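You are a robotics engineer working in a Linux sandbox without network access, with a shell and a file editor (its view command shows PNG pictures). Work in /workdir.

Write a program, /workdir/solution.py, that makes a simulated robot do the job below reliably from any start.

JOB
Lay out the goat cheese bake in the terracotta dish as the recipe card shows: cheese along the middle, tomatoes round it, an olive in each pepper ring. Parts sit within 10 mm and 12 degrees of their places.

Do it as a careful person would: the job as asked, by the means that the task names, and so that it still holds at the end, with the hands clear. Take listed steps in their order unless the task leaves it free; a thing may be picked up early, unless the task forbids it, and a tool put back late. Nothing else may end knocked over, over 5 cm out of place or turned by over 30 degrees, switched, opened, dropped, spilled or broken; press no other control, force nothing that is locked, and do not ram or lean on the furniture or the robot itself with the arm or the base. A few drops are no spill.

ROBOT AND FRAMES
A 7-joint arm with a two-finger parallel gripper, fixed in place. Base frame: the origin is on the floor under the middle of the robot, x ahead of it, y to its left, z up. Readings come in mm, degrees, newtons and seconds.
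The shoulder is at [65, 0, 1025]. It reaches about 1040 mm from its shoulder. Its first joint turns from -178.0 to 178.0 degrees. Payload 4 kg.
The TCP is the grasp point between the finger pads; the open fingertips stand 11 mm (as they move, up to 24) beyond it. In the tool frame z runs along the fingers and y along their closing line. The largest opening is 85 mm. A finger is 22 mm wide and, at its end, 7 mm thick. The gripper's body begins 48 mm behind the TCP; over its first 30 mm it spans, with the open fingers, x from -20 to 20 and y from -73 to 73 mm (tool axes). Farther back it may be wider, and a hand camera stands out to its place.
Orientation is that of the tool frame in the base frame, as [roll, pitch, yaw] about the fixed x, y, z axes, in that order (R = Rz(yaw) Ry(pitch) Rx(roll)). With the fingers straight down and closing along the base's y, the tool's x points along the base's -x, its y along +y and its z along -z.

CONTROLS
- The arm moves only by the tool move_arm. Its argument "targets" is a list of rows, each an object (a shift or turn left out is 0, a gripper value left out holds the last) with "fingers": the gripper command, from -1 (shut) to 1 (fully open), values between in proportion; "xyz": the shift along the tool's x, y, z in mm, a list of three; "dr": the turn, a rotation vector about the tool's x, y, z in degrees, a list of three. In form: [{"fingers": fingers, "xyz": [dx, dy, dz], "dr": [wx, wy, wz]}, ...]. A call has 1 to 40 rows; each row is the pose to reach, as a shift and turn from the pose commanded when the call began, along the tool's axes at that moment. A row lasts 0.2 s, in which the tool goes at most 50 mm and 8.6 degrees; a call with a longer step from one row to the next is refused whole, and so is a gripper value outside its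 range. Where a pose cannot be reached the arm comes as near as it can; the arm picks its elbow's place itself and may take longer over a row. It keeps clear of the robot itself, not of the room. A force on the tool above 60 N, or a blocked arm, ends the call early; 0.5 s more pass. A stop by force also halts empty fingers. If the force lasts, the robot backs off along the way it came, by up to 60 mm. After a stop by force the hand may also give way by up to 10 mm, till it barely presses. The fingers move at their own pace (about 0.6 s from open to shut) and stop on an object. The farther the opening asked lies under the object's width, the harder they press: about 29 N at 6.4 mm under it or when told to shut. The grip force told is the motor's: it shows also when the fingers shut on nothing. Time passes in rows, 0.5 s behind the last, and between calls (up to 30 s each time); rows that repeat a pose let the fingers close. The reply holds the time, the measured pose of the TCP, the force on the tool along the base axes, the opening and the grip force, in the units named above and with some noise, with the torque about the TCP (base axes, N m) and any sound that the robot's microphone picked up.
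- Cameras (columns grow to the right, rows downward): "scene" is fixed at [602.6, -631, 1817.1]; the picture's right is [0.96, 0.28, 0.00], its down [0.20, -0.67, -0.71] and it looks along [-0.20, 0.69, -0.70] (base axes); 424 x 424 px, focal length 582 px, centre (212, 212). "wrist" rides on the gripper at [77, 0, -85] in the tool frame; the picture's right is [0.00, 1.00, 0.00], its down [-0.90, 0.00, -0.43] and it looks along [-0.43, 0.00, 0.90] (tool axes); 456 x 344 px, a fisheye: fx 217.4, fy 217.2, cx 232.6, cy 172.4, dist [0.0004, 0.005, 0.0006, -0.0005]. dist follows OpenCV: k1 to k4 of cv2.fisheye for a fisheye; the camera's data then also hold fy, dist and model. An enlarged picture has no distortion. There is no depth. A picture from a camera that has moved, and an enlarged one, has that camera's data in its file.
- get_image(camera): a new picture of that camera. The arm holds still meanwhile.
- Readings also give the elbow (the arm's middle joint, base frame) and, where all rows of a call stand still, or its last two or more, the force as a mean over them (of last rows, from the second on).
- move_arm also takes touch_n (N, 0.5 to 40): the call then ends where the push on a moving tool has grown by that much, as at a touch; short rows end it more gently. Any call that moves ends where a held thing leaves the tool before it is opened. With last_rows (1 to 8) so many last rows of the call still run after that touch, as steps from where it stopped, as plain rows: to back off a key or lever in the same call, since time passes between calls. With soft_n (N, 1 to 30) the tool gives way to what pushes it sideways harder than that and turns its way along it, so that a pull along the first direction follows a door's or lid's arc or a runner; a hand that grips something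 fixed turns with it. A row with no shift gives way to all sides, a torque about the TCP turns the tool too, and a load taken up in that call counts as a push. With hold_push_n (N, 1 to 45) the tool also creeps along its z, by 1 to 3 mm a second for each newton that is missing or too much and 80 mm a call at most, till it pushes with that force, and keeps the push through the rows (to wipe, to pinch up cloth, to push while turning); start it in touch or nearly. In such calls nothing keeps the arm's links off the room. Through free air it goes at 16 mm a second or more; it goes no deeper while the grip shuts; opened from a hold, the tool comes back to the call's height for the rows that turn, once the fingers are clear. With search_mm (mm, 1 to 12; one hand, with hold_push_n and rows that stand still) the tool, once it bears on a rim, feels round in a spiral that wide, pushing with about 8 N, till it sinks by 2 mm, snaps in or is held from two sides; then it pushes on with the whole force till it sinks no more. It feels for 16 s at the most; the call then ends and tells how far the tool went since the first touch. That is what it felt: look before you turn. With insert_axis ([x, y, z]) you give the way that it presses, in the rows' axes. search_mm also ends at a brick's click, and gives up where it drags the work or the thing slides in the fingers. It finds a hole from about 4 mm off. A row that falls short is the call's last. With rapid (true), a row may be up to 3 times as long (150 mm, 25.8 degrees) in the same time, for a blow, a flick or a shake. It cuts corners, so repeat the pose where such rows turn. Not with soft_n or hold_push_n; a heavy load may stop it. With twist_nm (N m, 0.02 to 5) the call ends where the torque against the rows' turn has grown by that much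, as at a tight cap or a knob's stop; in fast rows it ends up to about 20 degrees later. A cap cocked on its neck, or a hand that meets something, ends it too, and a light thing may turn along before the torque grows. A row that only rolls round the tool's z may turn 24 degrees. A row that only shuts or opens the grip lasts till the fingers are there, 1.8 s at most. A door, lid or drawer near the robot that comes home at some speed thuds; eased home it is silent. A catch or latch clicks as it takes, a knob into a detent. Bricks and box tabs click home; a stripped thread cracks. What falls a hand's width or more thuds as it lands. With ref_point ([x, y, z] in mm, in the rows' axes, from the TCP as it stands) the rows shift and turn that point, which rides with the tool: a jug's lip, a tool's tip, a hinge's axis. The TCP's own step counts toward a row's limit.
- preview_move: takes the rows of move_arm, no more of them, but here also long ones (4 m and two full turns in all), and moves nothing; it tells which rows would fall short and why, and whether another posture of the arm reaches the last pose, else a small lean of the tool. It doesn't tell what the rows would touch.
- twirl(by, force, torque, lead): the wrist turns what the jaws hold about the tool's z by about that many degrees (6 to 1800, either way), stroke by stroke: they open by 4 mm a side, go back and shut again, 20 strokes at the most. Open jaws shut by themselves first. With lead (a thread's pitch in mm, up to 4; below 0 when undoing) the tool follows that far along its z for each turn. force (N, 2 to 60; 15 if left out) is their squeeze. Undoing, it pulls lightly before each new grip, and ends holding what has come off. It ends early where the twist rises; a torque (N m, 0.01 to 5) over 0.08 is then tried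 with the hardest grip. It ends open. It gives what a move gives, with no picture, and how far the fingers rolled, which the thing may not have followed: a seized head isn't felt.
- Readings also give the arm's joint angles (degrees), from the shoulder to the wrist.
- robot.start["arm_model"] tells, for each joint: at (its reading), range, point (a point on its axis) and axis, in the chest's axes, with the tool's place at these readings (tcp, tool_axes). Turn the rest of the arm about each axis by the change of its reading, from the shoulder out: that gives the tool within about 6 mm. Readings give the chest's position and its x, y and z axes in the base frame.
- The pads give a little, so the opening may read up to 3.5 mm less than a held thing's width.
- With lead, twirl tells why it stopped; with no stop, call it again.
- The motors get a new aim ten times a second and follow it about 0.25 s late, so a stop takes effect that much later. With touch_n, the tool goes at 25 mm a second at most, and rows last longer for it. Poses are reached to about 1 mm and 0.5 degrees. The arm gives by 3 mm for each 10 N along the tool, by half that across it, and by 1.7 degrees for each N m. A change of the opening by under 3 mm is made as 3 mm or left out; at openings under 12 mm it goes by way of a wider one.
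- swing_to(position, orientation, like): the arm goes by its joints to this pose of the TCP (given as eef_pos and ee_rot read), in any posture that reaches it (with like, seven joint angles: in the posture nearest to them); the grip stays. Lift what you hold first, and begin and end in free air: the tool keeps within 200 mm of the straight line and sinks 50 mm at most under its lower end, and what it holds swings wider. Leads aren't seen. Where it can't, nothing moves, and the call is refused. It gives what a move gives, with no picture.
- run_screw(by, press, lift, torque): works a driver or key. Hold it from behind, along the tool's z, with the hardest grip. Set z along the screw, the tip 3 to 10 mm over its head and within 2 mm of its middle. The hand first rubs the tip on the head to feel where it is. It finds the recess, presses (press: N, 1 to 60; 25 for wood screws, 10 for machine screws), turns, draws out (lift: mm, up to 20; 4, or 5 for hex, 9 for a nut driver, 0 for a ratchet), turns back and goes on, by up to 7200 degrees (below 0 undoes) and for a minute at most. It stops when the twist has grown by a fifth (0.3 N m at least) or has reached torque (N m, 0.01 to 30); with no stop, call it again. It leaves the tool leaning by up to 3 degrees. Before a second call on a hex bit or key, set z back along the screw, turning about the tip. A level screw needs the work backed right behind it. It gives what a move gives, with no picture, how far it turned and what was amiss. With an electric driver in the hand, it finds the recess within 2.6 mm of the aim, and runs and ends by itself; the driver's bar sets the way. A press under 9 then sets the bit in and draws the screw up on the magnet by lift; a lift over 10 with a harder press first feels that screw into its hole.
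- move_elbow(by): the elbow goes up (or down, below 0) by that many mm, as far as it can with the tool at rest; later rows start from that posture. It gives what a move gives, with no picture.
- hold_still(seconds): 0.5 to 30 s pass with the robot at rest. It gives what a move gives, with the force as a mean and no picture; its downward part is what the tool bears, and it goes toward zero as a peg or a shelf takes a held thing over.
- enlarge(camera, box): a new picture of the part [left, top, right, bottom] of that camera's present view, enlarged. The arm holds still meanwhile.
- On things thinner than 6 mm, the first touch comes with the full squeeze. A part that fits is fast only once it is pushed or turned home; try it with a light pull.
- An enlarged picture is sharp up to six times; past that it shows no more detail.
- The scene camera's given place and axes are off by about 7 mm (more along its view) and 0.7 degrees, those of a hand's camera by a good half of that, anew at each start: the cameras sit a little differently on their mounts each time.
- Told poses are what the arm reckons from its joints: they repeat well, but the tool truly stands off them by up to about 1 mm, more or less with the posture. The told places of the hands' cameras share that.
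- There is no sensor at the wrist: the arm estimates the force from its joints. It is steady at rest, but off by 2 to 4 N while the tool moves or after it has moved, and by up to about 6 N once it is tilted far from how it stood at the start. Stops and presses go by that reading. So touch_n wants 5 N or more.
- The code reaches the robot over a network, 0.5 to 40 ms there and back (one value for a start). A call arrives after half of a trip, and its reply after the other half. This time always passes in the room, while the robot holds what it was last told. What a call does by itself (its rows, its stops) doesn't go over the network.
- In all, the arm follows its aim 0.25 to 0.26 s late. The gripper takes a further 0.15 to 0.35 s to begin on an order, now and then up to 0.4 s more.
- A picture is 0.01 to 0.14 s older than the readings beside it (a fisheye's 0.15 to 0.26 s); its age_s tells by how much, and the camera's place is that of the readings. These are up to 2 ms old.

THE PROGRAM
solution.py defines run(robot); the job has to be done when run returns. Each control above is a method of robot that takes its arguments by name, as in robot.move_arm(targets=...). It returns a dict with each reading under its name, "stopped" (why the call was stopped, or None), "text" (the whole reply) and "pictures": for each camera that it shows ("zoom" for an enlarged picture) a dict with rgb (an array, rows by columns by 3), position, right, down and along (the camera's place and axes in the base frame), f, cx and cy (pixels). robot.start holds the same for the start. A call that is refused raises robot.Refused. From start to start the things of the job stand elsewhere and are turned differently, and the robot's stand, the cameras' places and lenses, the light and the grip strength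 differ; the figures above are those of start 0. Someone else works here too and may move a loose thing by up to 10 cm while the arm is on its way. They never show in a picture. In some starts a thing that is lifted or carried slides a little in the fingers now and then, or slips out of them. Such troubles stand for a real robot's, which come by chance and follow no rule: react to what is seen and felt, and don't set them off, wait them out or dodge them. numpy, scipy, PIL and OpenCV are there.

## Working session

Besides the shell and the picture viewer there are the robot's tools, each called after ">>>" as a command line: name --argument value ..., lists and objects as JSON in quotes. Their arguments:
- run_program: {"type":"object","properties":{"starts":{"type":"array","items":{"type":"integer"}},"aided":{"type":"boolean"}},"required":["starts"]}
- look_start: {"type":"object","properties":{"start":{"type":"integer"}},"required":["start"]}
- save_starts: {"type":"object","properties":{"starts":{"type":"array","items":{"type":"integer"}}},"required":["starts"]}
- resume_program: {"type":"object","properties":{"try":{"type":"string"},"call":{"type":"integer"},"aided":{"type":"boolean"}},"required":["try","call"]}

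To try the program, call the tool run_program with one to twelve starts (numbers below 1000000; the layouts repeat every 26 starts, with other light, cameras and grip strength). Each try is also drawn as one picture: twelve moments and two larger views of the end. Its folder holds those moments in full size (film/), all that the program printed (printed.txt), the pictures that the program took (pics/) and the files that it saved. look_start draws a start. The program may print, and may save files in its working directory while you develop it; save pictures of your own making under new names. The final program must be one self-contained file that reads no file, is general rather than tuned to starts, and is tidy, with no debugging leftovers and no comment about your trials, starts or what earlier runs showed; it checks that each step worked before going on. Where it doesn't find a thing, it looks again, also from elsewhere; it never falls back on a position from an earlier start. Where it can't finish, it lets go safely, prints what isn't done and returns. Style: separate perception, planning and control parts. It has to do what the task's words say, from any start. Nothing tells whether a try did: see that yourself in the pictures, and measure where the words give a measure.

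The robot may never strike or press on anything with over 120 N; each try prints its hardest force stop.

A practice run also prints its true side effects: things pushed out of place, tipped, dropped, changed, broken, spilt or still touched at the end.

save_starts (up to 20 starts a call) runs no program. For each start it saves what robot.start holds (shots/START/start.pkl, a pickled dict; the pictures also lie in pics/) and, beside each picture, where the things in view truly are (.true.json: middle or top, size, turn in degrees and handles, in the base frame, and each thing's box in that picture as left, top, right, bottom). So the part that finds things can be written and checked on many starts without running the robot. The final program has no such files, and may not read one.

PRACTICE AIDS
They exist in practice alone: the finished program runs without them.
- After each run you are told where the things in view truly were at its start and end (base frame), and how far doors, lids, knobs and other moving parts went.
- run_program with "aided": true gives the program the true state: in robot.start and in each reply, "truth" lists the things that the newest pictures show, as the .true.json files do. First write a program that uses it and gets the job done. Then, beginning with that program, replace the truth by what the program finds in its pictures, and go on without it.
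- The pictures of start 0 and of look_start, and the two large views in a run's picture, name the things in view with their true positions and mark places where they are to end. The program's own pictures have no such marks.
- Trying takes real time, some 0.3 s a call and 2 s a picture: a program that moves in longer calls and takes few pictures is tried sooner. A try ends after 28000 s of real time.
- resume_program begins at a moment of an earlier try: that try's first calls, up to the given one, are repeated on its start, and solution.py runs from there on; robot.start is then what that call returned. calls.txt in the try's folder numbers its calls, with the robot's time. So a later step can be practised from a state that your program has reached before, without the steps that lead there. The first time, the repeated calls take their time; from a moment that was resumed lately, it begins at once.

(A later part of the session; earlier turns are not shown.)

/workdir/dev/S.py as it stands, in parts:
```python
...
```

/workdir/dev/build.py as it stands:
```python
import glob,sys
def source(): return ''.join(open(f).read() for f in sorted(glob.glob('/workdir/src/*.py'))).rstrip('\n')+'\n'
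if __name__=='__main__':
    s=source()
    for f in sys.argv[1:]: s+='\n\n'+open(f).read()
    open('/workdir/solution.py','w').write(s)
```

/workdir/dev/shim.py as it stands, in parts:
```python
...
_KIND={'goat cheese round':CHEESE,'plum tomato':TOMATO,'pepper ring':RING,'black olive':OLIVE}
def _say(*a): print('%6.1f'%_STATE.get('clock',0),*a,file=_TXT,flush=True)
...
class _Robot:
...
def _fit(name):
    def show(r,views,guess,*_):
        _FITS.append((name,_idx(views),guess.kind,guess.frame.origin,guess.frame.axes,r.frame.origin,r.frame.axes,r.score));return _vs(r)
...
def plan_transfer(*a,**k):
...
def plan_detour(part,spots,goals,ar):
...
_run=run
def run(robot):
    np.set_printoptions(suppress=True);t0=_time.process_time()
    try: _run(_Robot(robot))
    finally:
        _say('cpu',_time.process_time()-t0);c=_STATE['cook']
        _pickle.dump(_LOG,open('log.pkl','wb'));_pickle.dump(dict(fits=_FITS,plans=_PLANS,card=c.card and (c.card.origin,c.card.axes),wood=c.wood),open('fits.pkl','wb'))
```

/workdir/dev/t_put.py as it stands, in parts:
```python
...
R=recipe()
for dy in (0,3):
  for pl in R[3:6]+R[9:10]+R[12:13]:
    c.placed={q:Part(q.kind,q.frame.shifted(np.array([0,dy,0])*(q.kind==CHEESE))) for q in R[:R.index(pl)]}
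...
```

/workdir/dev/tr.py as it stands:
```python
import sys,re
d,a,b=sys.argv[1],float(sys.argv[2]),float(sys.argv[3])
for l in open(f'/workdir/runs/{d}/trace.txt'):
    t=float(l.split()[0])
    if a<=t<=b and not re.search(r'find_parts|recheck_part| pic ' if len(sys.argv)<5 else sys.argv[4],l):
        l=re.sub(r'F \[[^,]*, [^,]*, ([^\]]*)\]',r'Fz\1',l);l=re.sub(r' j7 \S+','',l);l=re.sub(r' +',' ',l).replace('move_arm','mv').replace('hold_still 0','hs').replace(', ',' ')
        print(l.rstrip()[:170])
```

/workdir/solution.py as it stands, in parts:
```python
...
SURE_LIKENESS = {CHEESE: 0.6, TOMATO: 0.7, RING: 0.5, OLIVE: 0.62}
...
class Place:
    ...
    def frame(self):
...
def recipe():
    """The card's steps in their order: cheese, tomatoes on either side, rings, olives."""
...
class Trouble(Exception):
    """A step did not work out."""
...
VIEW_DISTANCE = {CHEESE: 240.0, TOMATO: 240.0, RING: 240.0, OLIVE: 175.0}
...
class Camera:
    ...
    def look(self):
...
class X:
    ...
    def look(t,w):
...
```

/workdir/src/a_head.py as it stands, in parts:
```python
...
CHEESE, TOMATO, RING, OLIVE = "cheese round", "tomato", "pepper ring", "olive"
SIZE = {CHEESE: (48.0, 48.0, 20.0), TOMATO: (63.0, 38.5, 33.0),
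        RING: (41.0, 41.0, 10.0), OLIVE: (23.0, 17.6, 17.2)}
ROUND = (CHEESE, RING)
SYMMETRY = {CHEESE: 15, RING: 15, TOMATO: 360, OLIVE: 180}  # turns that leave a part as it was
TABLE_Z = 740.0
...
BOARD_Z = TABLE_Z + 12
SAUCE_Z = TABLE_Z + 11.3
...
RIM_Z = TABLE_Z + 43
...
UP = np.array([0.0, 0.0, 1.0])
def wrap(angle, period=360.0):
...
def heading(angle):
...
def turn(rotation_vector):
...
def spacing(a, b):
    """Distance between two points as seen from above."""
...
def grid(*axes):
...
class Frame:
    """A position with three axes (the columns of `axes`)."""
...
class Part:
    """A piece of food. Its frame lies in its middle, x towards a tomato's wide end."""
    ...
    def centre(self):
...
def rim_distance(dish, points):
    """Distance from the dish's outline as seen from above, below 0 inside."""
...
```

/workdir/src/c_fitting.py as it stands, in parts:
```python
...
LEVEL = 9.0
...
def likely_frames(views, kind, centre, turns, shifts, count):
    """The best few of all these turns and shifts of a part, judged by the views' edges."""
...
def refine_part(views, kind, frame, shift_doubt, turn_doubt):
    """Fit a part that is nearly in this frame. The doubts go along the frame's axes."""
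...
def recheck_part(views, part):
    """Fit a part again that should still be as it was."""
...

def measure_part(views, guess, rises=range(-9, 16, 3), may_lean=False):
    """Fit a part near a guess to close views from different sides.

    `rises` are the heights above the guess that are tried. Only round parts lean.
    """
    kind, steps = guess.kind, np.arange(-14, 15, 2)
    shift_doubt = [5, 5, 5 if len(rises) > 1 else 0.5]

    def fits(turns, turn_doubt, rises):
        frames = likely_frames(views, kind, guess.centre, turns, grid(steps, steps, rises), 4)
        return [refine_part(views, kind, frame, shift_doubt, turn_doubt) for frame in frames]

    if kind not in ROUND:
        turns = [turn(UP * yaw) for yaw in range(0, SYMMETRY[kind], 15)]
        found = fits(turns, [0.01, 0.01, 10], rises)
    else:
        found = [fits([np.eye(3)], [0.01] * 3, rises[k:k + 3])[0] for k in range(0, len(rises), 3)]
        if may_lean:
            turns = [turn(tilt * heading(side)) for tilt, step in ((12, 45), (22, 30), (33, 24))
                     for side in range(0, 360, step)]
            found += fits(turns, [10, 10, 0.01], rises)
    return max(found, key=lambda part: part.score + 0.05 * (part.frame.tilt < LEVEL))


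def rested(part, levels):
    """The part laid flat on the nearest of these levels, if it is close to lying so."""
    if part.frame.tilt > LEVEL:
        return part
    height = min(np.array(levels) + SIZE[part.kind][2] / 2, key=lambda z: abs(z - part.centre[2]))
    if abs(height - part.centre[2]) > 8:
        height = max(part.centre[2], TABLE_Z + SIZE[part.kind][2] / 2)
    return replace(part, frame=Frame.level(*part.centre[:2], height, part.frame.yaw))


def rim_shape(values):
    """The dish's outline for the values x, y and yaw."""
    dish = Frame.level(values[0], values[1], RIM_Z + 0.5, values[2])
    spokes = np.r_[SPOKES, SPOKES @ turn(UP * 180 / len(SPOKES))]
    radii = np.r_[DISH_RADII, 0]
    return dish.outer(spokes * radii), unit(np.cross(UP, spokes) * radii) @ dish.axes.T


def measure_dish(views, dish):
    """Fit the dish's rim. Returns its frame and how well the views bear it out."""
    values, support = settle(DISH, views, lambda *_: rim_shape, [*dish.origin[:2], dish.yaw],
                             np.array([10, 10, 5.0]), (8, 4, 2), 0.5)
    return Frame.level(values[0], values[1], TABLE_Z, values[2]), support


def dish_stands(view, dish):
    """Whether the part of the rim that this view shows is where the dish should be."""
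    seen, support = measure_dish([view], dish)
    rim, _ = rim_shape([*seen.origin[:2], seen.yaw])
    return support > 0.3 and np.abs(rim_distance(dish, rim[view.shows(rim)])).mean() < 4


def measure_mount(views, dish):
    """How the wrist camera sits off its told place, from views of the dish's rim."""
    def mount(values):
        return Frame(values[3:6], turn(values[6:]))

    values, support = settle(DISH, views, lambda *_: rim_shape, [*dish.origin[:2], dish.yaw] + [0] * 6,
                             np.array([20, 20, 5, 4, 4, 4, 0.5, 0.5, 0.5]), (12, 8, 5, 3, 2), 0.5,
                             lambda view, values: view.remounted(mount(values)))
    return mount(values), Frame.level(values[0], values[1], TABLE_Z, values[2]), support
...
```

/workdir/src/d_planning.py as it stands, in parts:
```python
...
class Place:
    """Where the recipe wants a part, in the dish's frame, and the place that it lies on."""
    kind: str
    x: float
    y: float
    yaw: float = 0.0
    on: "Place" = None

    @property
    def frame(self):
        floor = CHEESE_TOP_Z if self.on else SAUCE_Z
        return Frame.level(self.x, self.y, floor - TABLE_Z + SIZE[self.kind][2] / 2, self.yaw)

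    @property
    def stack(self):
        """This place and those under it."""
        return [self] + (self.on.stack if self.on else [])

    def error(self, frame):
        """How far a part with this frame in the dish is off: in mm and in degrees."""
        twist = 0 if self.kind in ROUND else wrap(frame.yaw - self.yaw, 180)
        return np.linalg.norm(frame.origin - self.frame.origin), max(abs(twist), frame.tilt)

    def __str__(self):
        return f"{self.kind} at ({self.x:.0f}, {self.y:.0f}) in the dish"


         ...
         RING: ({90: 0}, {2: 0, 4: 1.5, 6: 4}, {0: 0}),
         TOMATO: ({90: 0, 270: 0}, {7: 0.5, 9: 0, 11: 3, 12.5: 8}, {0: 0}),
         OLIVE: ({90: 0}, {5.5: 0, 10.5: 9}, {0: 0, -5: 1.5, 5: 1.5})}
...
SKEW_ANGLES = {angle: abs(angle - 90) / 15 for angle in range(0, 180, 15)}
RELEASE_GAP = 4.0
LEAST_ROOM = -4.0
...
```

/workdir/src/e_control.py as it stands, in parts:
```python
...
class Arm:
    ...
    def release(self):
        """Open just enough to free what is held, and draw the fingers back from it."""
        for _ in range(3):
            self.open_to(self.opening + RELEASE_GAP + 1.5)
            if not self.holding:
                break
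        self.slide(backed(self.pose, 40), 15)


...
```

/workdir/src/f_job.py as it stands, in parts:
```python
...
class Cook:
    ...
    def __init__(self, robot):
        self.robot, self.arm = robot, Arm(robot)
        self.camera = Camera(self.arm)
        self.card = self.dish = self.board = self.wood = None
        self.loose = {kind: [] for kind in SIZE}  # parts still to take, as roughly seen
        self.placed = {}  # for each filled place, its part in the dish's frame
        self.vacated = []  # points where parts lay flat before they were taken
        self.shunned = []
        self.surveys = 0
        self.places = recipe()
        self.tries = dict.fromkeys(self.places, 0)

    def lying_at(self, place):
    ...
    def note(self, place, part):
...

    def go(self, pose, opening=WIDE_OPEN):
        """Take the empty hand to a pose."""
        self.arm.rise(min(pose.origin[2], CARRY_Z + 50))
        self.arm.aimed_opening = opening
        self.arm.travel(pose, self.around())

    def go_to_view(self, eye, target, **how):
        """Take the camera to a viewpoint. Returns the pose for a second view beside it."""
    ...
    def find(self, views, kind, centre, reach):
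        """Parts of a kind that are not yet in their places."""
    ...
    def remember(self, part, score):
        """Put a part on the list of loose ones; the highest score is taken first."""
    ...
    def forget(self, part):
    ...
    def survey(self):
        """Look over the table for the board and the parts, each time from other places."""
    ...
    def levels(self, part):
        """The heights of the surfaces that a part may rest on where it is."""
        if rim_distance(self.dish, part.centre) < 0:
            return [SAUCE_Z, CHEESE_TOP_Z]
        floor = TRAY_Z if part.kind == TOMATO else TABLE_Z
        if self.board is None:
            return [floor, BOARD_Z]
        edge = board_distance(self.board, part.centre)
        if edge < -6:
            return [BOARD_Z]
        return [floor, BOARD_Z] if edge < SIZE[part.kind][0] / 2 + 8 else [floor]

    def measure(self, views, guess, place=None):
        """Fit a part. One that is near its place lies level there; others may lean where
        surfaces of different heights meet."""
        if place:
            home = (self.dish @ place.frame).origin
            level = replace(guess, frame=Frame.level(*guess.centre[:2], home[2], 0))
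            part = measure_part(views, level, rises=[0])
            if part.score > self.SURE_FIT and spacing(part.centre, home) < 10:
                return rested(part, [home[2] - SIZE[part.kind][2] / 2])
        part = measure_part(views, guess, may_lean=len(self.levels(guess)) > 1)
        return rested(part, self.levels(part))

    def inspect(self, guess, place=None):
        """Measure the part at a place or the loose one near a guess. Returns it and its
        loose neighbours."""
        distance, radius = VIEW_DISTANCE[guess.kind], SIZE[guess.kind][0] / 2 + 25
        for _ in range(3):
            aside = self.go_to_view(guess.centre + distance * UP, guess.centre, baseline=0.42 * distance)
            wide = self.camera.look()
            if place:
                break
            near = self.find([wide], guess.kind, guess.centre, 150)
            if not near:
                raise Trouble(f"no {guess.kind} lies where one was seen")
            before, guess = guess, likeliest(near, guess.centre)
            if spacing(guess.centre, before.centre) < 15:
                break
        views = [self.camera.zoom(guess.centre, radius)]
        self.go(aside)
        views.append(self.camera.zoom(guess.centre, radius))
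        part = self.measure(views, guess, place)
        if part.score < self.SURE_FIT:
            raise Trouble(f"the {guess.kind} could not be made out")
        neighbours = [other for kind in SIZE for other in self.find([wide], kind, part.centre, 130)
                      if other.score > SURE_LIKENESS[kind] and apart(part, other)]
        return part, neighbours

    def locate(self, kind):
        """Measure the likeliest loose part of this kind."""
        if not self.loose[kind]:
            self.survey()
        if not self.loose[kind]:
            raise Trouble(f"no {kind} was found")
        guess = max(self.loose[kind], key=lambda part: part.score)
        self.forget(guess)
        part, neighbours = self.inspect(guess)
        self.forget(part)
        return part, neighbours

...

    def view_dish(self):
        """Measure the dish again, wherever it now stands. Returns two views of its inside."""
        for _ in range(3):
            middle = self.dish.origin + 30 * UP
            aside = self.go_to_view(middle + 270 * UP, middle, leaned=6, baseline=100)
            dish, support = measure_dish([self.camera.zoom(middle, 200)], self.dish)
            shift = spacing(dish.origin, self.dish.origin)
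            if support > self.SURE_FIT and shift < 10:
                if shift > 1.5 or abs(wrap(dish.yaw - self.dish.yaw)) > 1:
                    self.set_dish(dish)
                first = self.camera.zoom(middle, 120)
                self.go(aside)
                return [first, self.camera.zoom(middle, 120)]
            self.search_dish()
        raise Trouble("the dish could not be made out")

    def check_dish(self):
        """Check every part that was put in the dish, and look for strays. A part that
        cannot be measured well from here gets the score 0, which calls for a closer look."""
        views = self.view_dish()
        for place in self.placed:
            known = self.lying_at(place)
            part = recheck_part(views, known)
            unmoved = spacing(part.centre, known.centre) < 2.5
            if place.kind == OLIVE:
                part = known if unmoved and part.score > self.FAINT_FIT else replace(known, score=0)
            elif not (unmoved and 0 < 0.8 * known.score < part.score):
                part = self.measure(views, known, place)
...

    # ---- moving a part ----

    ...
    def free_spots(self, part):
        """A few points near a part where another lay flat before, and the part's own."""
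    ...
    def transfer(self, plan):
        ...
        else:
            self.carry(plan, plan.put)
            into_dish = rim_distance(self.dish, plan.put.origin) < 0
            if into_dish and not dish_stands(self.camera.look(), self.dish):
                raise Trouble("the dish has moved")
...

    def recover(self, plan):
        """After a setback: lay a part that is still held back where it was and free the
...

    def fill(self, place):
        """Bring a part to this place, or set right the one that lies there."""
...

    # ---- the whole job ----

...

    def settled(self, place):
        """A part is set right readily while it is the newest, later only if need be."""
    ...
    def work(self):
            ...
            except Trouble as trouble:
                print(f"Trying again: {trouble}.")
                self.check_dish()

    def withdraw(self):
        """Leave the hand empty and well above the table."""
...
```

View /workdir/view/a.png

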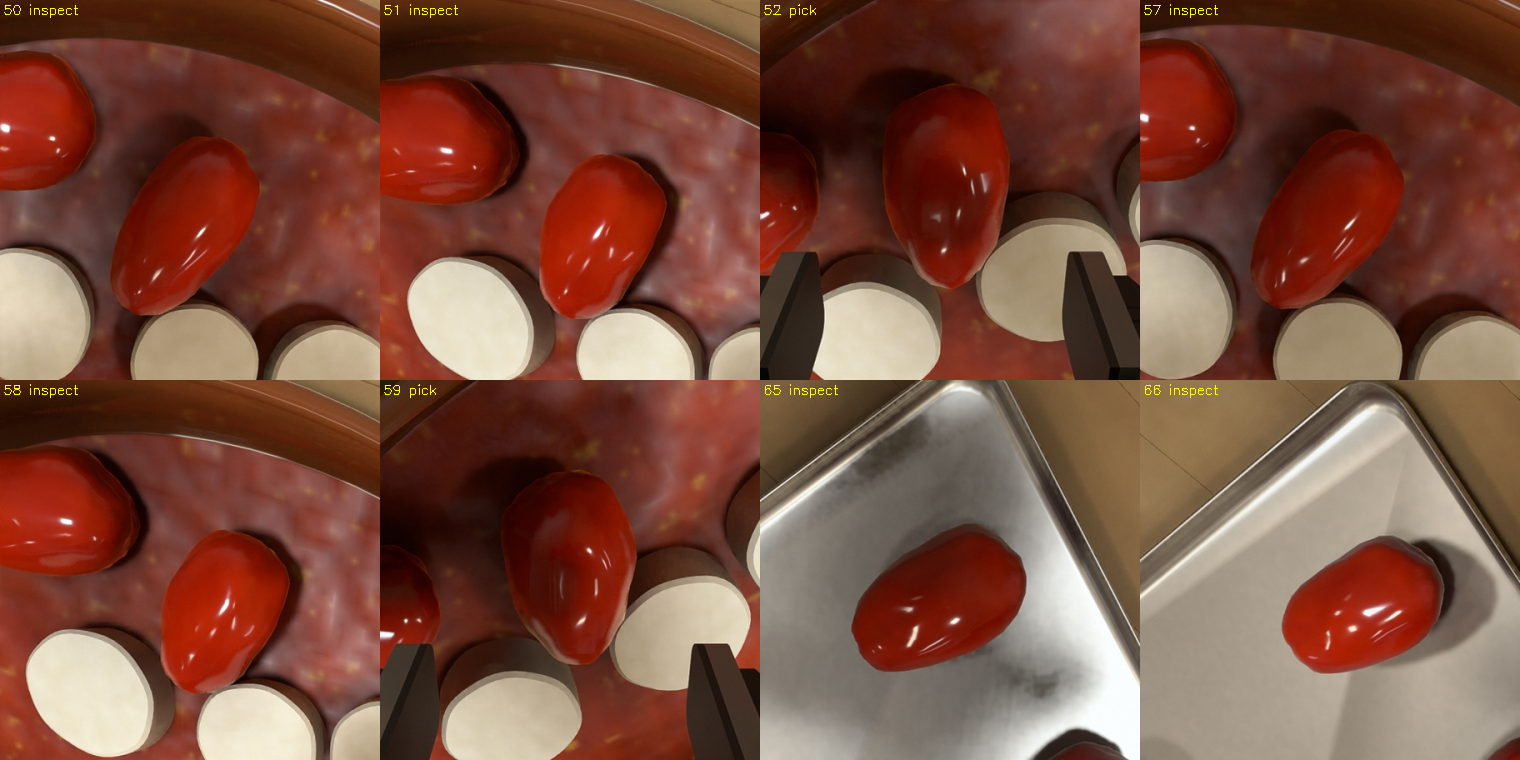

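```bash
cd /workdir && python3 - <<'E'
p='src/d_planning.py';s=open(p).read()
s=s.replace("{7: 0.5, 9: 0, 11: 3, 12.5: 8}","{7: 0.5, 9: 0, 11: 2}")
s=s.replace("RELEASE_GAP = 4.0","RELEASE_GAP = 2.0")
open(p,'w').write(s)
p='src/e_control.py';s=open(p).read()
s=s.replace("self.opening + RELEASE_GAP + 1.5","self.opening + RELEASE_GAP + 3.5")
open(p,'w').write(s)
E
sed -i 's/for dy in (0,3):/for dy in (-3,0,2,4,6,8):/; s/R\[3:6\]+R\[9:10\]+R\[12:13\]/R[4:6]/' dev/t_put.py; python3 dev/t_put.py | sed 's/np.float64//g; s/ in the dish//' | grep tomato
```

```text
-3 tomato at (74, 51) cost 0.0/7.6 tilt 0 depth 7.5 lean [0. 0. 0.] off [0.9 2.9 0. ] room [(3.7), (2.7), (0.8), (-1.1)] 0.1s
-3 tomato at (0, 61) cost 0.0/0.6 tilt 0 depth 7.5 lean [ 0.  0. -0.] off [-0.  0.  0.] room [(9.4), (8.4), (6.4), (4.7)] 0.0s
0 tomato at (74, 51) cost 2.0/13.2 tilt 0 depth 5.5 lean [0. 0. 0.] off [0.9 2.9 0. ] room [(1.6), (0.6), (0.1), (-1.8)] 0.2s
0 tomato at (0, 61) cost 0.0/1.1 tilt 0 depth 7.5 lean [ 0.  0. -0.] off [-0.   1.5  0. ] room [(7.9), (6.9), (4.9), (3.2)] 0.0s
2 tomato at (74, 51) cost 2.0/19.1 tilt 0 depth 5.5 lean [0. 0. 0.] off [0.9 2.9 0. ] room [(-0.3), (0.0), (-1.8), (-3.2)] 0.2s
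2 tomato at (0, 61) cost 0.0/2.1 tilt 0 depth 7.5 lean [ 0.  0. -0.] off [-0.   1.5  0. ] room [(6.3), (5.3), (3.3), (1.2)] 0.0s
4 tomato at (74, 51) cost 7.0/24.5 tilt 10 depth 5.6 lean [-10.   0.  -0.] off [0.9 2.9 0. ] room [(-0.4), (-0.4), (-1.7), (-3.0)] 0.2s
4 tomato at (0, 61) cost 0.0/3.3 tilt 0 depth 7.5 lean [ 0.  0. -0.] off [0. 3. 0.] room [(5.8), (4.7), (2.8), (0.7)] 0.0s
6 tomato at (74, 51) cost 8.0/29.0 tilt 13 depth 4.1 lean [-10.  -8.   0.] off [0.9 2.9 0. ] room [(0.2), (-0.6), (-2.3), (-4.1)] 0.2s
6 tomato at (0, 61) cost 0.0/7.6 tilt 0 depth 7.5 lean [ 0.  0. -0.] off [0. 3. 0.] room [(3.7), (2.7), (0.7), (-1.3)] 0.1s
8 tomato at (74, 51) cost 8.0/39.4 tilt 13 depth 4.1 lean [-10.  -8.   0.] off [0.9 2.9 0. ] room [(-1.3), (-2.3), (-4.2), (-5.8)] 0.3s
8 tomato at (0, 61) cost 5.0/11.5 tilt 10 depth 7.6 lean [-10.   0.  -0.] off [-0.   1.5  0. ] room [(2.6), (3.3), (1.5), (-0.4)] 0.1s
```

```bash
cd /workdir && python3 dev/tr.py 025_start7 55 95 | cut -c1-170 | grep -v " hs "; grep -h "force on the tool" runs/025_*/trace.txt | sed -E 's/ j7 [^ ]+//; s/stopped in row ([0-9]+): the force on the tool changed by as much/STOP\1/' | cut -c1-170; python3 dev/tr.py 025_start0 675 725 | cut -c1-150 | grep -v " hs "
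```

```text
 55.9 #26 mv 12 [524.5 363.0 911.1] Fz-1.5 op 85.1/85.0 g 0.0
 57.7 #29 mv 6 [587.8 283.8 911.4] Fz-0.7 op 85.1/85.0 g 0.0
 57.7 measure_part cheese [584.2 408.4 751. ] yaw 0 tilt 0 sc 0.90 | err [-0.8 -0.6 1. ] dyaw 0 truetilt 0
 57.7 plan_transfer w 48.0 open 64.0 cost 0.0/0.0 pick tilt 0 tw 7 put tilt 0 tw -1 room 23.8 23.0 nb 1
 59.8 #31 mv 7 [583.6 408.8 828.3] Fz-0.2 op 63.9/64.0 g 0.1
 60.9 #32 mv 3 [584.7 408.3 820.6] Fz-0.4 op 63.9/64.0 g 0.1
 64.1 #34 mv 13 T [584.2 408.2 766.7] Fz2.0 op 63.9/64.0 g 0.0
 65.6 #35 mv 3 [584.2 408.2 766.7] Fz1.9 op 45.3/45.0 g 0.1
 68.1 #37 mv 3 [584.3 408.2 766.7] Fz1.6 op 51.3/50.8 g 0.1
 70.6 #39 mv 5 [584.3 408.6 806.6] Fz-1.1 op 51.3/50.8 g 0.0
 70.6 TROUBLE the fingers did not get hold of the cheese round
 71.9 #40 mv 4 [584.0 408.4 852.7] Fz-0.8 op 51.3/50.8 g 0.0
 74.8 #41 mv 12 [301.3 381.9 947.6] Fz-0.9 op 85.1/85.0 g 0.1
 74.8 measure_dish [336.1 439.3] 57.2 | err [-0.9 -1.7] 0.2 sup 0.86
 76.6 #44 mv 6 [385.7 330.7 947.5] Fz0.1 op 85.1/85.0 g 0.0
 76.6 ==== FILL cheese round at (-60 0) in the dish
 78.7 #46 mv 7 [524.6 361.1 906.2] Fz-0.7 op 85.1/85.0 g 0.0
 80.3 #48 mv 5 [464.8 407.8 911.1] Fz-2.2 op 85.1/85.0 g 0.1
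 82.1 #51 mv 6 [537.4 337.7 911.0] Fz-1.6 op 85.1/85.0 g 0.1
 82.1 measure_part cheese [517.7 462.1 750.2] yaw 0 tilt 0 sc 0.87 | err [-0.3 -0.9 0.2] dyaw 0 truetilt 0
 82.1 plan_transfer w 48.0 open 64.0 cost 0.0/0.0 pick tilt 0 tw -1 put tilt 0 tw -1 room 6.0 23.0 nb 1
 84.3 #53 mv 7 [517.3 462.5 827.7] Fz-1.1 op 63.9/64.0 g 0.0
 85.4 #54 mv 3 [517.9 461.6 822.1] Fz-1.2 op 63.9/64.0 g 0.1
 88.7 #56 mv 14 T [518.2 462.5 765.8] Fz-2.1 op 63.9/64.0 g 0.1
 90.4 #57 mv 3 [518.2 462.5 766.1] Fz-1.6 op 47.1/45.0 g 6.4 HELD [-0.5 0.1 16.1] yaw -31 tilt 0
 92.9 #59 mv 5 [518.0 462.2 774.1] Fz-2.3 op 47.1/45.0 g 6.1 HELD [-0.2 0.1 16.1] yaw -31 tilt 0
 94.4 #60 mv 5 [518.2 462.4 829.4] Fz-0.3 op 47.1/45.0 g 5.8 HELD [-0.5 0.1 16.4] yaw -31 tilt 0
 305.6   #191 move_arm 16 T [244.4, 418.2, 788.2] F [-1.9, 0.5, 2.8] op 36.0/33.1 g 9.2 STOP16  HELD [-1.3  0.8 16.2] yaw -1 tilt 1
 357.0   #211 move_arm 16 T [318.4, 374.8, 787.5] F [-1.8, -0.3, 0.9] op 35.9/33.1 g 9.4 STOP15  HELD [-0.4  0.3 15.5] yaw -1 tilt 1
 259.6   #167 move_arm 15 T [398.1, 400.5, 785.2] F [-1.3, -0.4, 1.9] op 35.3/33.1 g 6.6 STOP14  HELD [-0.4 -0.2 16.2] yaw -1 tilt 6
 377.5   #243 move_arm 15 T [312.5, 313.9, 784.9] F [-1.2, -0.9, 0.9] op 34.6/33.1 g 5.0 STOP14  HELD [ 0.3 -0.4 15.9] yaw -0 tilt 9
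 452.4   #296 move_arm 11 T [355.2, 356.5, 796.3] F [-0.8, -0.7, 1.9] op 39.2/36.4 g 9.1 STOP11  HELD [ 0.9  0.1 20.3] yaw 174 tilt 0
 140.4   #89 move_arm 15 T [393.9, 460.2, 785.3] F [-0.2, 0.3, 0.0] op 47.7/45.0 g 4.8 STOP14  HELD [ 0.8  0.2 21.3] yaw -177 tilt 0
 241.6   #156 move_arm 14 T [370.4, 536.9, 790.5] F [0.6, -1.6, 0.5] op 54.3/54.5 g 0.1 STOP13  
 308.6   #194 move_arm 15 T [357.6, 531.6, 787.3] F [-0.9, -3.1, -0.7] op 36.0/33.1 g 4.4 STOP14  HELD [-1.1  0.4 19.3] yaw 1 tilt 2
 293.3   #191 move_arm 15 T [413.1, 425.4, 789.9] F [1.0, -0.7, 1.0] op 34.6/33.1 g 3.2 STOP14  HELD [ 0.3 -1.2 18.9] yaw -2 tilt 13
 333.4   #216 move_arm 15 T [279.6, 393.7, 787.1] F [-0.1, -1.1, 1.4] op 36.0/33.1 g 6.5 STOP14  HELD [-2.3 -0.6 17.1] yaw -1 tilt 3
 675.4 #458 mv 15 [289.8 409.5 948.1] Fz0.5 op 85.2/85.0 g 0.1
 675.4 measure_dish [321.1 468.7] -2.7 | err [1.1 1.7] -0.7 sup 0.89
 677.1 #461 mv 6 [377.0 361.5 947.6] Fz2.3 op 85.2/85.0 g 0.0
 677.1 RESULT olive at (60 0) in the dish [5.7 0. ]
 677.1 ==== FILL olive at (60 0) in the dish
 679.5 #463 mv 5 [339.1 401.2 875.6] Fz0.6 op 85.2/85.0 g 0.0
 681.1 #466 mv 5 [399.1 359.9 875.3] Fz0.5 op 85.2/85.0 g 0.0
 681.1 measure_part olive [380.1 461.9 780.4] yaw 166 tilt 0 sc 0.71 | err [1.1 0.9 0.4] dyaw -1 truetilt 82
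 681.1 plan_transfer w 17.2 open 33.2 cost 12.9/20.4 pick tilt 0 tw -70 put tilt 0 tw -58 room 6.4 14.7 nb 0 NUDGE
 685.2 #468 mv 15 [380.5 461.9 861.7] Fz0.2 op 33.6/33.2 g 0.2
 686.3 #469 mv 3 [380.5 462.1 861.8] Fz1.2 op 33.6/33.2 g 0.0
 689.6 #471 mv 14 T [379.9 462.0 805.3] Fz2.3 op 33.6/33.2 g 0.0
 691.9 #472 mv 3 [380.0 462.0 805.6] Fz2.3 op 13.7/13.0 g 1.4 stopped in row 3: the held thing left the tool; the commande HELD [-0. 0. 25.6] yaw 3 ti
 694.4 #474 mv 3 [380.0 462.0 805.6] Fz2.3 op 19.2/19.2 g 0.1
 697.0 #476 mv 5 [379.8 462.3 845.8] Fz1.1 op 19.2/19.2 g 0.1
 697.0 TROUBLE the fingers did not get hold of the olive
 698.1 #477 mv 3 [379.5 462.3 853.4] Fz1.3 op 19.2/19.2 g 0.0
 702.0 #478 mv 17 [289.6 409.3 947.0] Fz1.7 op 85.2/85.0 g 0.1
 702.0 measure_dish [320.5 467.4] -2.4 | err [0.5 0.4] -0.4 sup 0.67
 703.7 #481 mv 6 [377.3 360.7 947.1] Fz0.9 op 85.2/85.0 g 0.1
 703.7 measure_part tomato [398.1 518.4 766.8] yaw -18 tilt 0 sc 0.55 | err [ 1.1 0.4 -1.2] dyaw -1 truetilt 0
 703.7 measure_part tomato [324.7 527.2 767.7] yaw -9 tilt 0 sc 0.45 | err [ 1.7 -0.8 -0.3] dyaw -6 truetilt 0
 703.7 measure_part tomato [323.9 529. 761.3] yaw -4 tilt 0 sc 0.58 | err [ 0.9 1. -6.7] dyaw -1 truetilt 0
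 703.7 ==== FILL olive at (60 0) in the dish
 707.0 #483 mv 6 [337.0 398.9 870.1] Fz1.9 op 85.2/85.0 g 0.1
 708.5 #486 mv 5 [398.4 356.8 870.4] Fz1.5 op 85.2/85.0 g 0.1
 708.5 measure_part olive [381.5 464.5 780.9] yaw -7 tilt 0 sc 0.75 | err [1.5 1.5 0.9] dyaw 3 truetilt 105
 708.5 RESULT olive at (60 0) in the dish [1.2 4.3]
 710.3 #488 mv 4 [398.5 357.1 902.9] Fz1.4 op 85.2/85.0 g 0.0
 710.3 cpu 66.764087676
```

```bash
cd /workdir && python3 - <<'E'
p='src/c_fitting.py';s=open(p).read()
old=s[s.index("def measure_part("):s.index("def rim_shape(")]
new='''def rested(part, levels):
    """The part laid flat on the nearest of these levels, if it is close to lying so."""
    if part.frame.tilt > LEVEL:
        return part
    height = min(np.array(levels) + SIZE[part.kind][2] / 2, key=lambda z: abs(z - part.centre[2]))
    if abs(height - part.centre[2]) > 8:
        height = max(part.centre[2], TABLE_Z + SIZE[part.kind][2] / 2)
    return replace(part, frame=Frame.level(*part.centre[:2], height, part.frame.yaw))


def measure_part(views, guess, levels, rises):
    """Fit a part near a guess to close views from different sides.

    `levels` are the surfaces that it may lie on; a round part may lean from one to another.
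    `rises` are the heights above the guess that are tried.
    """
    kind, steps = guess.kind, np.arange(-14, 15, 2)
    shift_doubt = [5, 5, 5 if len(rises) > 1 else 0.5]

    def fits(turns, turn_doubt, rises):
        frames = likely_frames(views, kind, guess.centre, turns, grid(steps, steps, rises), 4)
        return [refine_part(views, kind, frame, shift_doubt, turn_doubt) for frame in frames]

    def merit(part):
        off_level = np.abs(np.array(levels) + SIZE[kind][2] / 2 - part.centre[2]).min()
        return part.score + 0.07 * (part.frame.tilt < LEVEL and off_level < 4.5)

    if kind not in ROUND:
        turns = [turn(UP * yaw) for yaw in range(0, SYMMETRY[kind], 15)]
        found = fits(turns, [0.01, 0.01, 10], rises)
    else:
        found = [fits([np.eye(3)], [0.01] * 3, rises[k:k + 3])[0] for k in range(0, len(rises), 3)]
        if len(levels) > 1:
            turns = [turn(tilt * heading(side)) for tilt, step in ((12, 45), (22, 30), (33, 24))
                     for side in range(0, 360, step)]
            found += fits(turns, [10, 10, 0.01], rises)
    return rested(max(found, key=merit), levels)


'''
s=s.replace(old,new);open(p,'w').write(s)

p='src/f_job.py';s=open(p).read()
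def sub(a,b):
    global s
    assert s.count(a)==1,a
    s=s.replace(a,b)
def between(a,b,new):
    global s
    s=s[:s.index(a)]+new+s[s.index(b):]
sub("""        self.shunned = []
""","""        self.shunned = []  # tool poses in which a grip failed
        self.setbacks = []  # points where loose parts gave trouble
""")
between("    def measure(self, views","    def inspect(",'''    def measure(self, views, guess, place=None):
        """Fit a part. One that is near its place lies level there."""
        if place:
            home = Part(place.kind, self.dish @ place.frame)
            level = replace(guess, frame=Frame.level(*guess.centre[:2], home.centre[2], 0))
            part = measure_part(views, level, [home.foot], [0])
            if part.score > self.SURE_FIT and spacing(part.centre, home.centre) < 10:
                return part
        feet = (SAUCE_Z - 3, RIM_Z + 3) if self.in_dish(guess.centre) else (TABLE_Z - 3, BOARD_Z + 10)
        return measure_part(views, guess, self.levels(guess), np.arange(*feet, 3) - guess.foot)

''')
sub('''    def inspect(self, guess, place=None):
        """Measure the part at a place or the loose one near a guess. Returns it and its
        loose neighbours."""
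        distance, radius = VIEW_DISTANCE[guess.kind], SIZE[guess.kind][0] / 2 + 25
        for _ in range(3):
            aside = self.go_to_view(guess.centre + distance * UP, guess.centre, baseline=0.42 * distance)
''','''    def inspect(self, guess, attempt, place=None):
        """Measure the part at a place or the loose one near a guess, at each attempt from
        other sides. Returns it and its loose neighbours."""
        distance, radius = VIEW_DISTANCE[guess.kind], SIZE[guess.kind][0] / 2 + 25
        for _ in range(3):
            aside = self.go_to_view(guess.centre + distance * UP, guess.centre,
                                    turned=(0, 70, -70)[attempt % 3], baseline=0.42 * distance)
''')
between("    def locate(self","    def view_dish(",'''    def setbacks_with(self, part):
        return sum(spacing(point, part.centre) < 25 for point in self.setbacks)

    def locate(self, kind):
        """Measure the likeliest loose part of this kind, sparing those that gave trouble."""
        if not self.loose[kind]:
            self.survey()
        if not self.loose[kind]:
            raise Trouble(f"no {kind} was found")
        guess = max(self.loose[kind], key=lambda part: part.score - self.setbacks_with(part) / 2)
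        self.forget(guess)
        try:
            part, neighbours = self.inspect(guess, self.setbacks_with(guess))
        except Trouble:
            self.setbacks.append(guess.centre)
            raise
        self.forget(part)
        return part, neighbours

    def verify(self, place):
        """Measure the part at a place from near by. If it is not there, it counts as loose."""
        known = self.lying_at(place)
        try:
            part, neighbours = self.inspect(known, max(0, self.tries[place] - 2), place)
        except Trouble:
            self.remember(known, 2)
            del self.placed[place]
            raise
        self.note(place, part)
        return part, neighbours

''')
between("    def check_dish(self","    # ---- moving a part",'''    def follow_up(self, views, place):
        """The part at a place as these views of the whole dish show it. The score 0 means
        that they do not show it well, which calls for a closer look."""
        known = self.lying_at(place)
        part = recheck_part(views, known)
        seen = part.score > self.FAINT_FIT
        unmoved = seen and spacing(part.centre, known.centre) < 2.5
        if place.kind == OLIVE:  # too small to be measured from here
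            return known if unmoved else replace(known, score=0)
        if any(other.on == place for other in self.placed) and place.kind == CHEESE:
            return rested(part, [SAUCE_Z]) if seen else known  # its ring hides most of it
        if unmoved and 0 < 0.8 * known.score < part.score:
            return rested(part, self.levels(part))
        part = self.measure(views, known, place)
        return part if part.score > self.FAINT_FIT else replace(known, score=0)

    def check_dish(self):
        """Check every part that was put in the dish, and look for strays."""
        views = self.view_dish()
        for place in self.placed:
            self.note(place, self.follow_up(views, place))
        for kind in SIZE:
            for part in self.find(views, kind, self.dish.origin, 180):
                if part.score > SURE_LIKENESS[kind] and self.in_dish(part.centre):
                    self.remember(part, 1.5)

''')
sub("""    def go(self, pose""","""    def in_dish(self, point):
        return rim_distance(self.dish, point) < 0

    def go(self, pose""")
sub("if rim_distance(self.dish, part.centre) < 0:\n            return [SAUCE_Z","if self.in_dish(part.centre):\n            return [SAUCE_Z")
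sub("""            into_dish = rim_distance(self.dish, plan.put.origin) < 0
            if into_dish and not""","""            if self.in_dish(plan.put.origin) and not""")
between("    def fill(self","    # ---- the whole job",'''    def lose(self, place, part):
        """Note where a part was left on its way to a place."""
        if place in self.placed or spacing(part.centre, (self.dish @ place.frame).origin) < 22:
            self.note(place, replace(part, score=0))
        else:
            self.remember(part, 1.5)
            self.setbacks.append(part.centre)

    def fill(self, place):
        """Bring a part to this place, or set right the one that lies there."""
        if place in self.placed:
            part, neighbours = self.verify(place)
            if self.settled(place):
                return
        else:
            part, neighbours = self.locate(place.kind)
        goals, around = self.goals(place), self.around(neighbours, without=place)
        plan = direct = plan_transfer(part, goals, around)
        if direct.cost > self.AWKWARD and place not in self.placed:
            detour = plan_detour(part, self.free_spots(part), goals, around)
            plan = detour if detour.cost < direct.cost else direct
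        if plan.cost == np.inf:
            if place not in self.placed:
                self.lose(place, part)
            raise Trouble(f"no room or reach to move the {part.kind}")
        try:
            self.transfer(plan)
        except Trouble:
            self.lose(place, self.recover(plan))
            raise
        if plan is not direct:
            self.remember(plan.result, 2)
            return
        if part.frame.tilt < LEVEL and not self.in_dish(part.centre):
            self.vacated.append(np.r_[part.centre[:2], part.foot])
        self.note(place, plan.result)
        self.check_dish()

''')
sub("""                print(f"Trying again: {trouble}.")
                self.check_dish()""","""                print(f"Trying again: {trouble}.")
                if place not in self.placed and self.tries[place] % 2 == 0:
                    self.survey()
                self.check_dish()""")
open(p,'w').write(s)

p='dev/shim.py';s=open(p).read()
sub("""    try: _run(_Robot(robot))
    finally:
""","""    try: _run(_Robot(robot))
    finally:
        if _STATE.get('truth'):
            T=_STATE['truth']+robot.get_image(camera='scene')['truth'];T=list({(t['name'],*t['centre']):t for t in T}.values());d=[t for t in T if 'dish' in t['name']][-1];c=_STATE['cook']
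            D=Frame.level(*d['centre'][:2],TABLE_Z,c.dish.yaw+wrap(d['yaw']-c.dish.yaw,180));out=[];worst=[0,0]
            for pl in recipe():
                g=D@pl.frame;t=min((t for t in T if _KIND.get(t['name'])==pl.kind),key=lambda t:spacing(t['centre'],g.origin));e=np.linalg.norm(g.origin-t['centre']);a=t['tilt'] if pl.kind in ROUND else abs(wrap(t['yaw']-g.yaw,180))
                worst=[max(worst[0],e),max(worst[1],a)];out.append('%s%.0f/%.0f%s'%(pl.kind[0],e,a,'r%d'%t['tilt'] if t['tilt']>6 else ''))
            _say('END worst %.1f %.1f :'%tuple(worst),*out)
""")
sub("def show(r,views,guess,*_):","def show(r,views,guess,*_):")
open(p,'w').write(s)
E
grep -n "foot" src/a_head.py; python3 dev/build.py dev/shim.py && python3 -c "import ast;ast.parse(open('solution.py').read())"; python3 -m pyflakes solution.py 2>&1 | head
```

```text
127:    def foot(self):
146:    its foot, x pointing to its back."""
python3.13: No module named pyflakes
```

```bash
cd /workdir && python3 - <<'E'
p='src/f_job.py';s=open(p).read()
def sub(a,b):
    global s
    assert s.count(a)==1,a
    s=s.replace(a,b)
sub("""        feet = (SAUCE_Z - 3, RIM_Z + 3) if self.in_dish(guess.centre) else (TABLE_Z - 3, BOARD_Z + 10)
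        return measure_part(views, guess, self.levels(guess), np.arange(*feet, 3) - guess.foot)
""","""        low, high = (SAUCE_Z, RIM_Z) if self.in_dish(guess.centre) else (TABLE_Z, BOARD_Z + 6)
        rises = np.arange(low - 3, high + 4, 3) + SIZE[guess.kind][2] / 2 - guess.centre[2]
        return measure_part(views, guess, self.levels(guess), rises)
""")
sub("if any(other.on == place for other in self.placed) and place.kind == CHEESE:","if place.kind == CHEESE and any(other.on == place for other in self.placed):")
sub("""        if place in self.placed or spacing(part.centre, (self.dish @ place.frame).origin) < 22:
            self.note(place, replace(part, score=0))
""","""        home = (self.dish @ place.frame).origin
        if place in self.placed or spacing(part.centre, home) < 22:
            self.note(place, Part(part.kind, Frame.level(*part.centre[:2], home[2], part.frame.yaw)))
""")
open(p,'w').write(s)
E
python3 dev/build.py dev/shim.py
```

```text
(no output)
```

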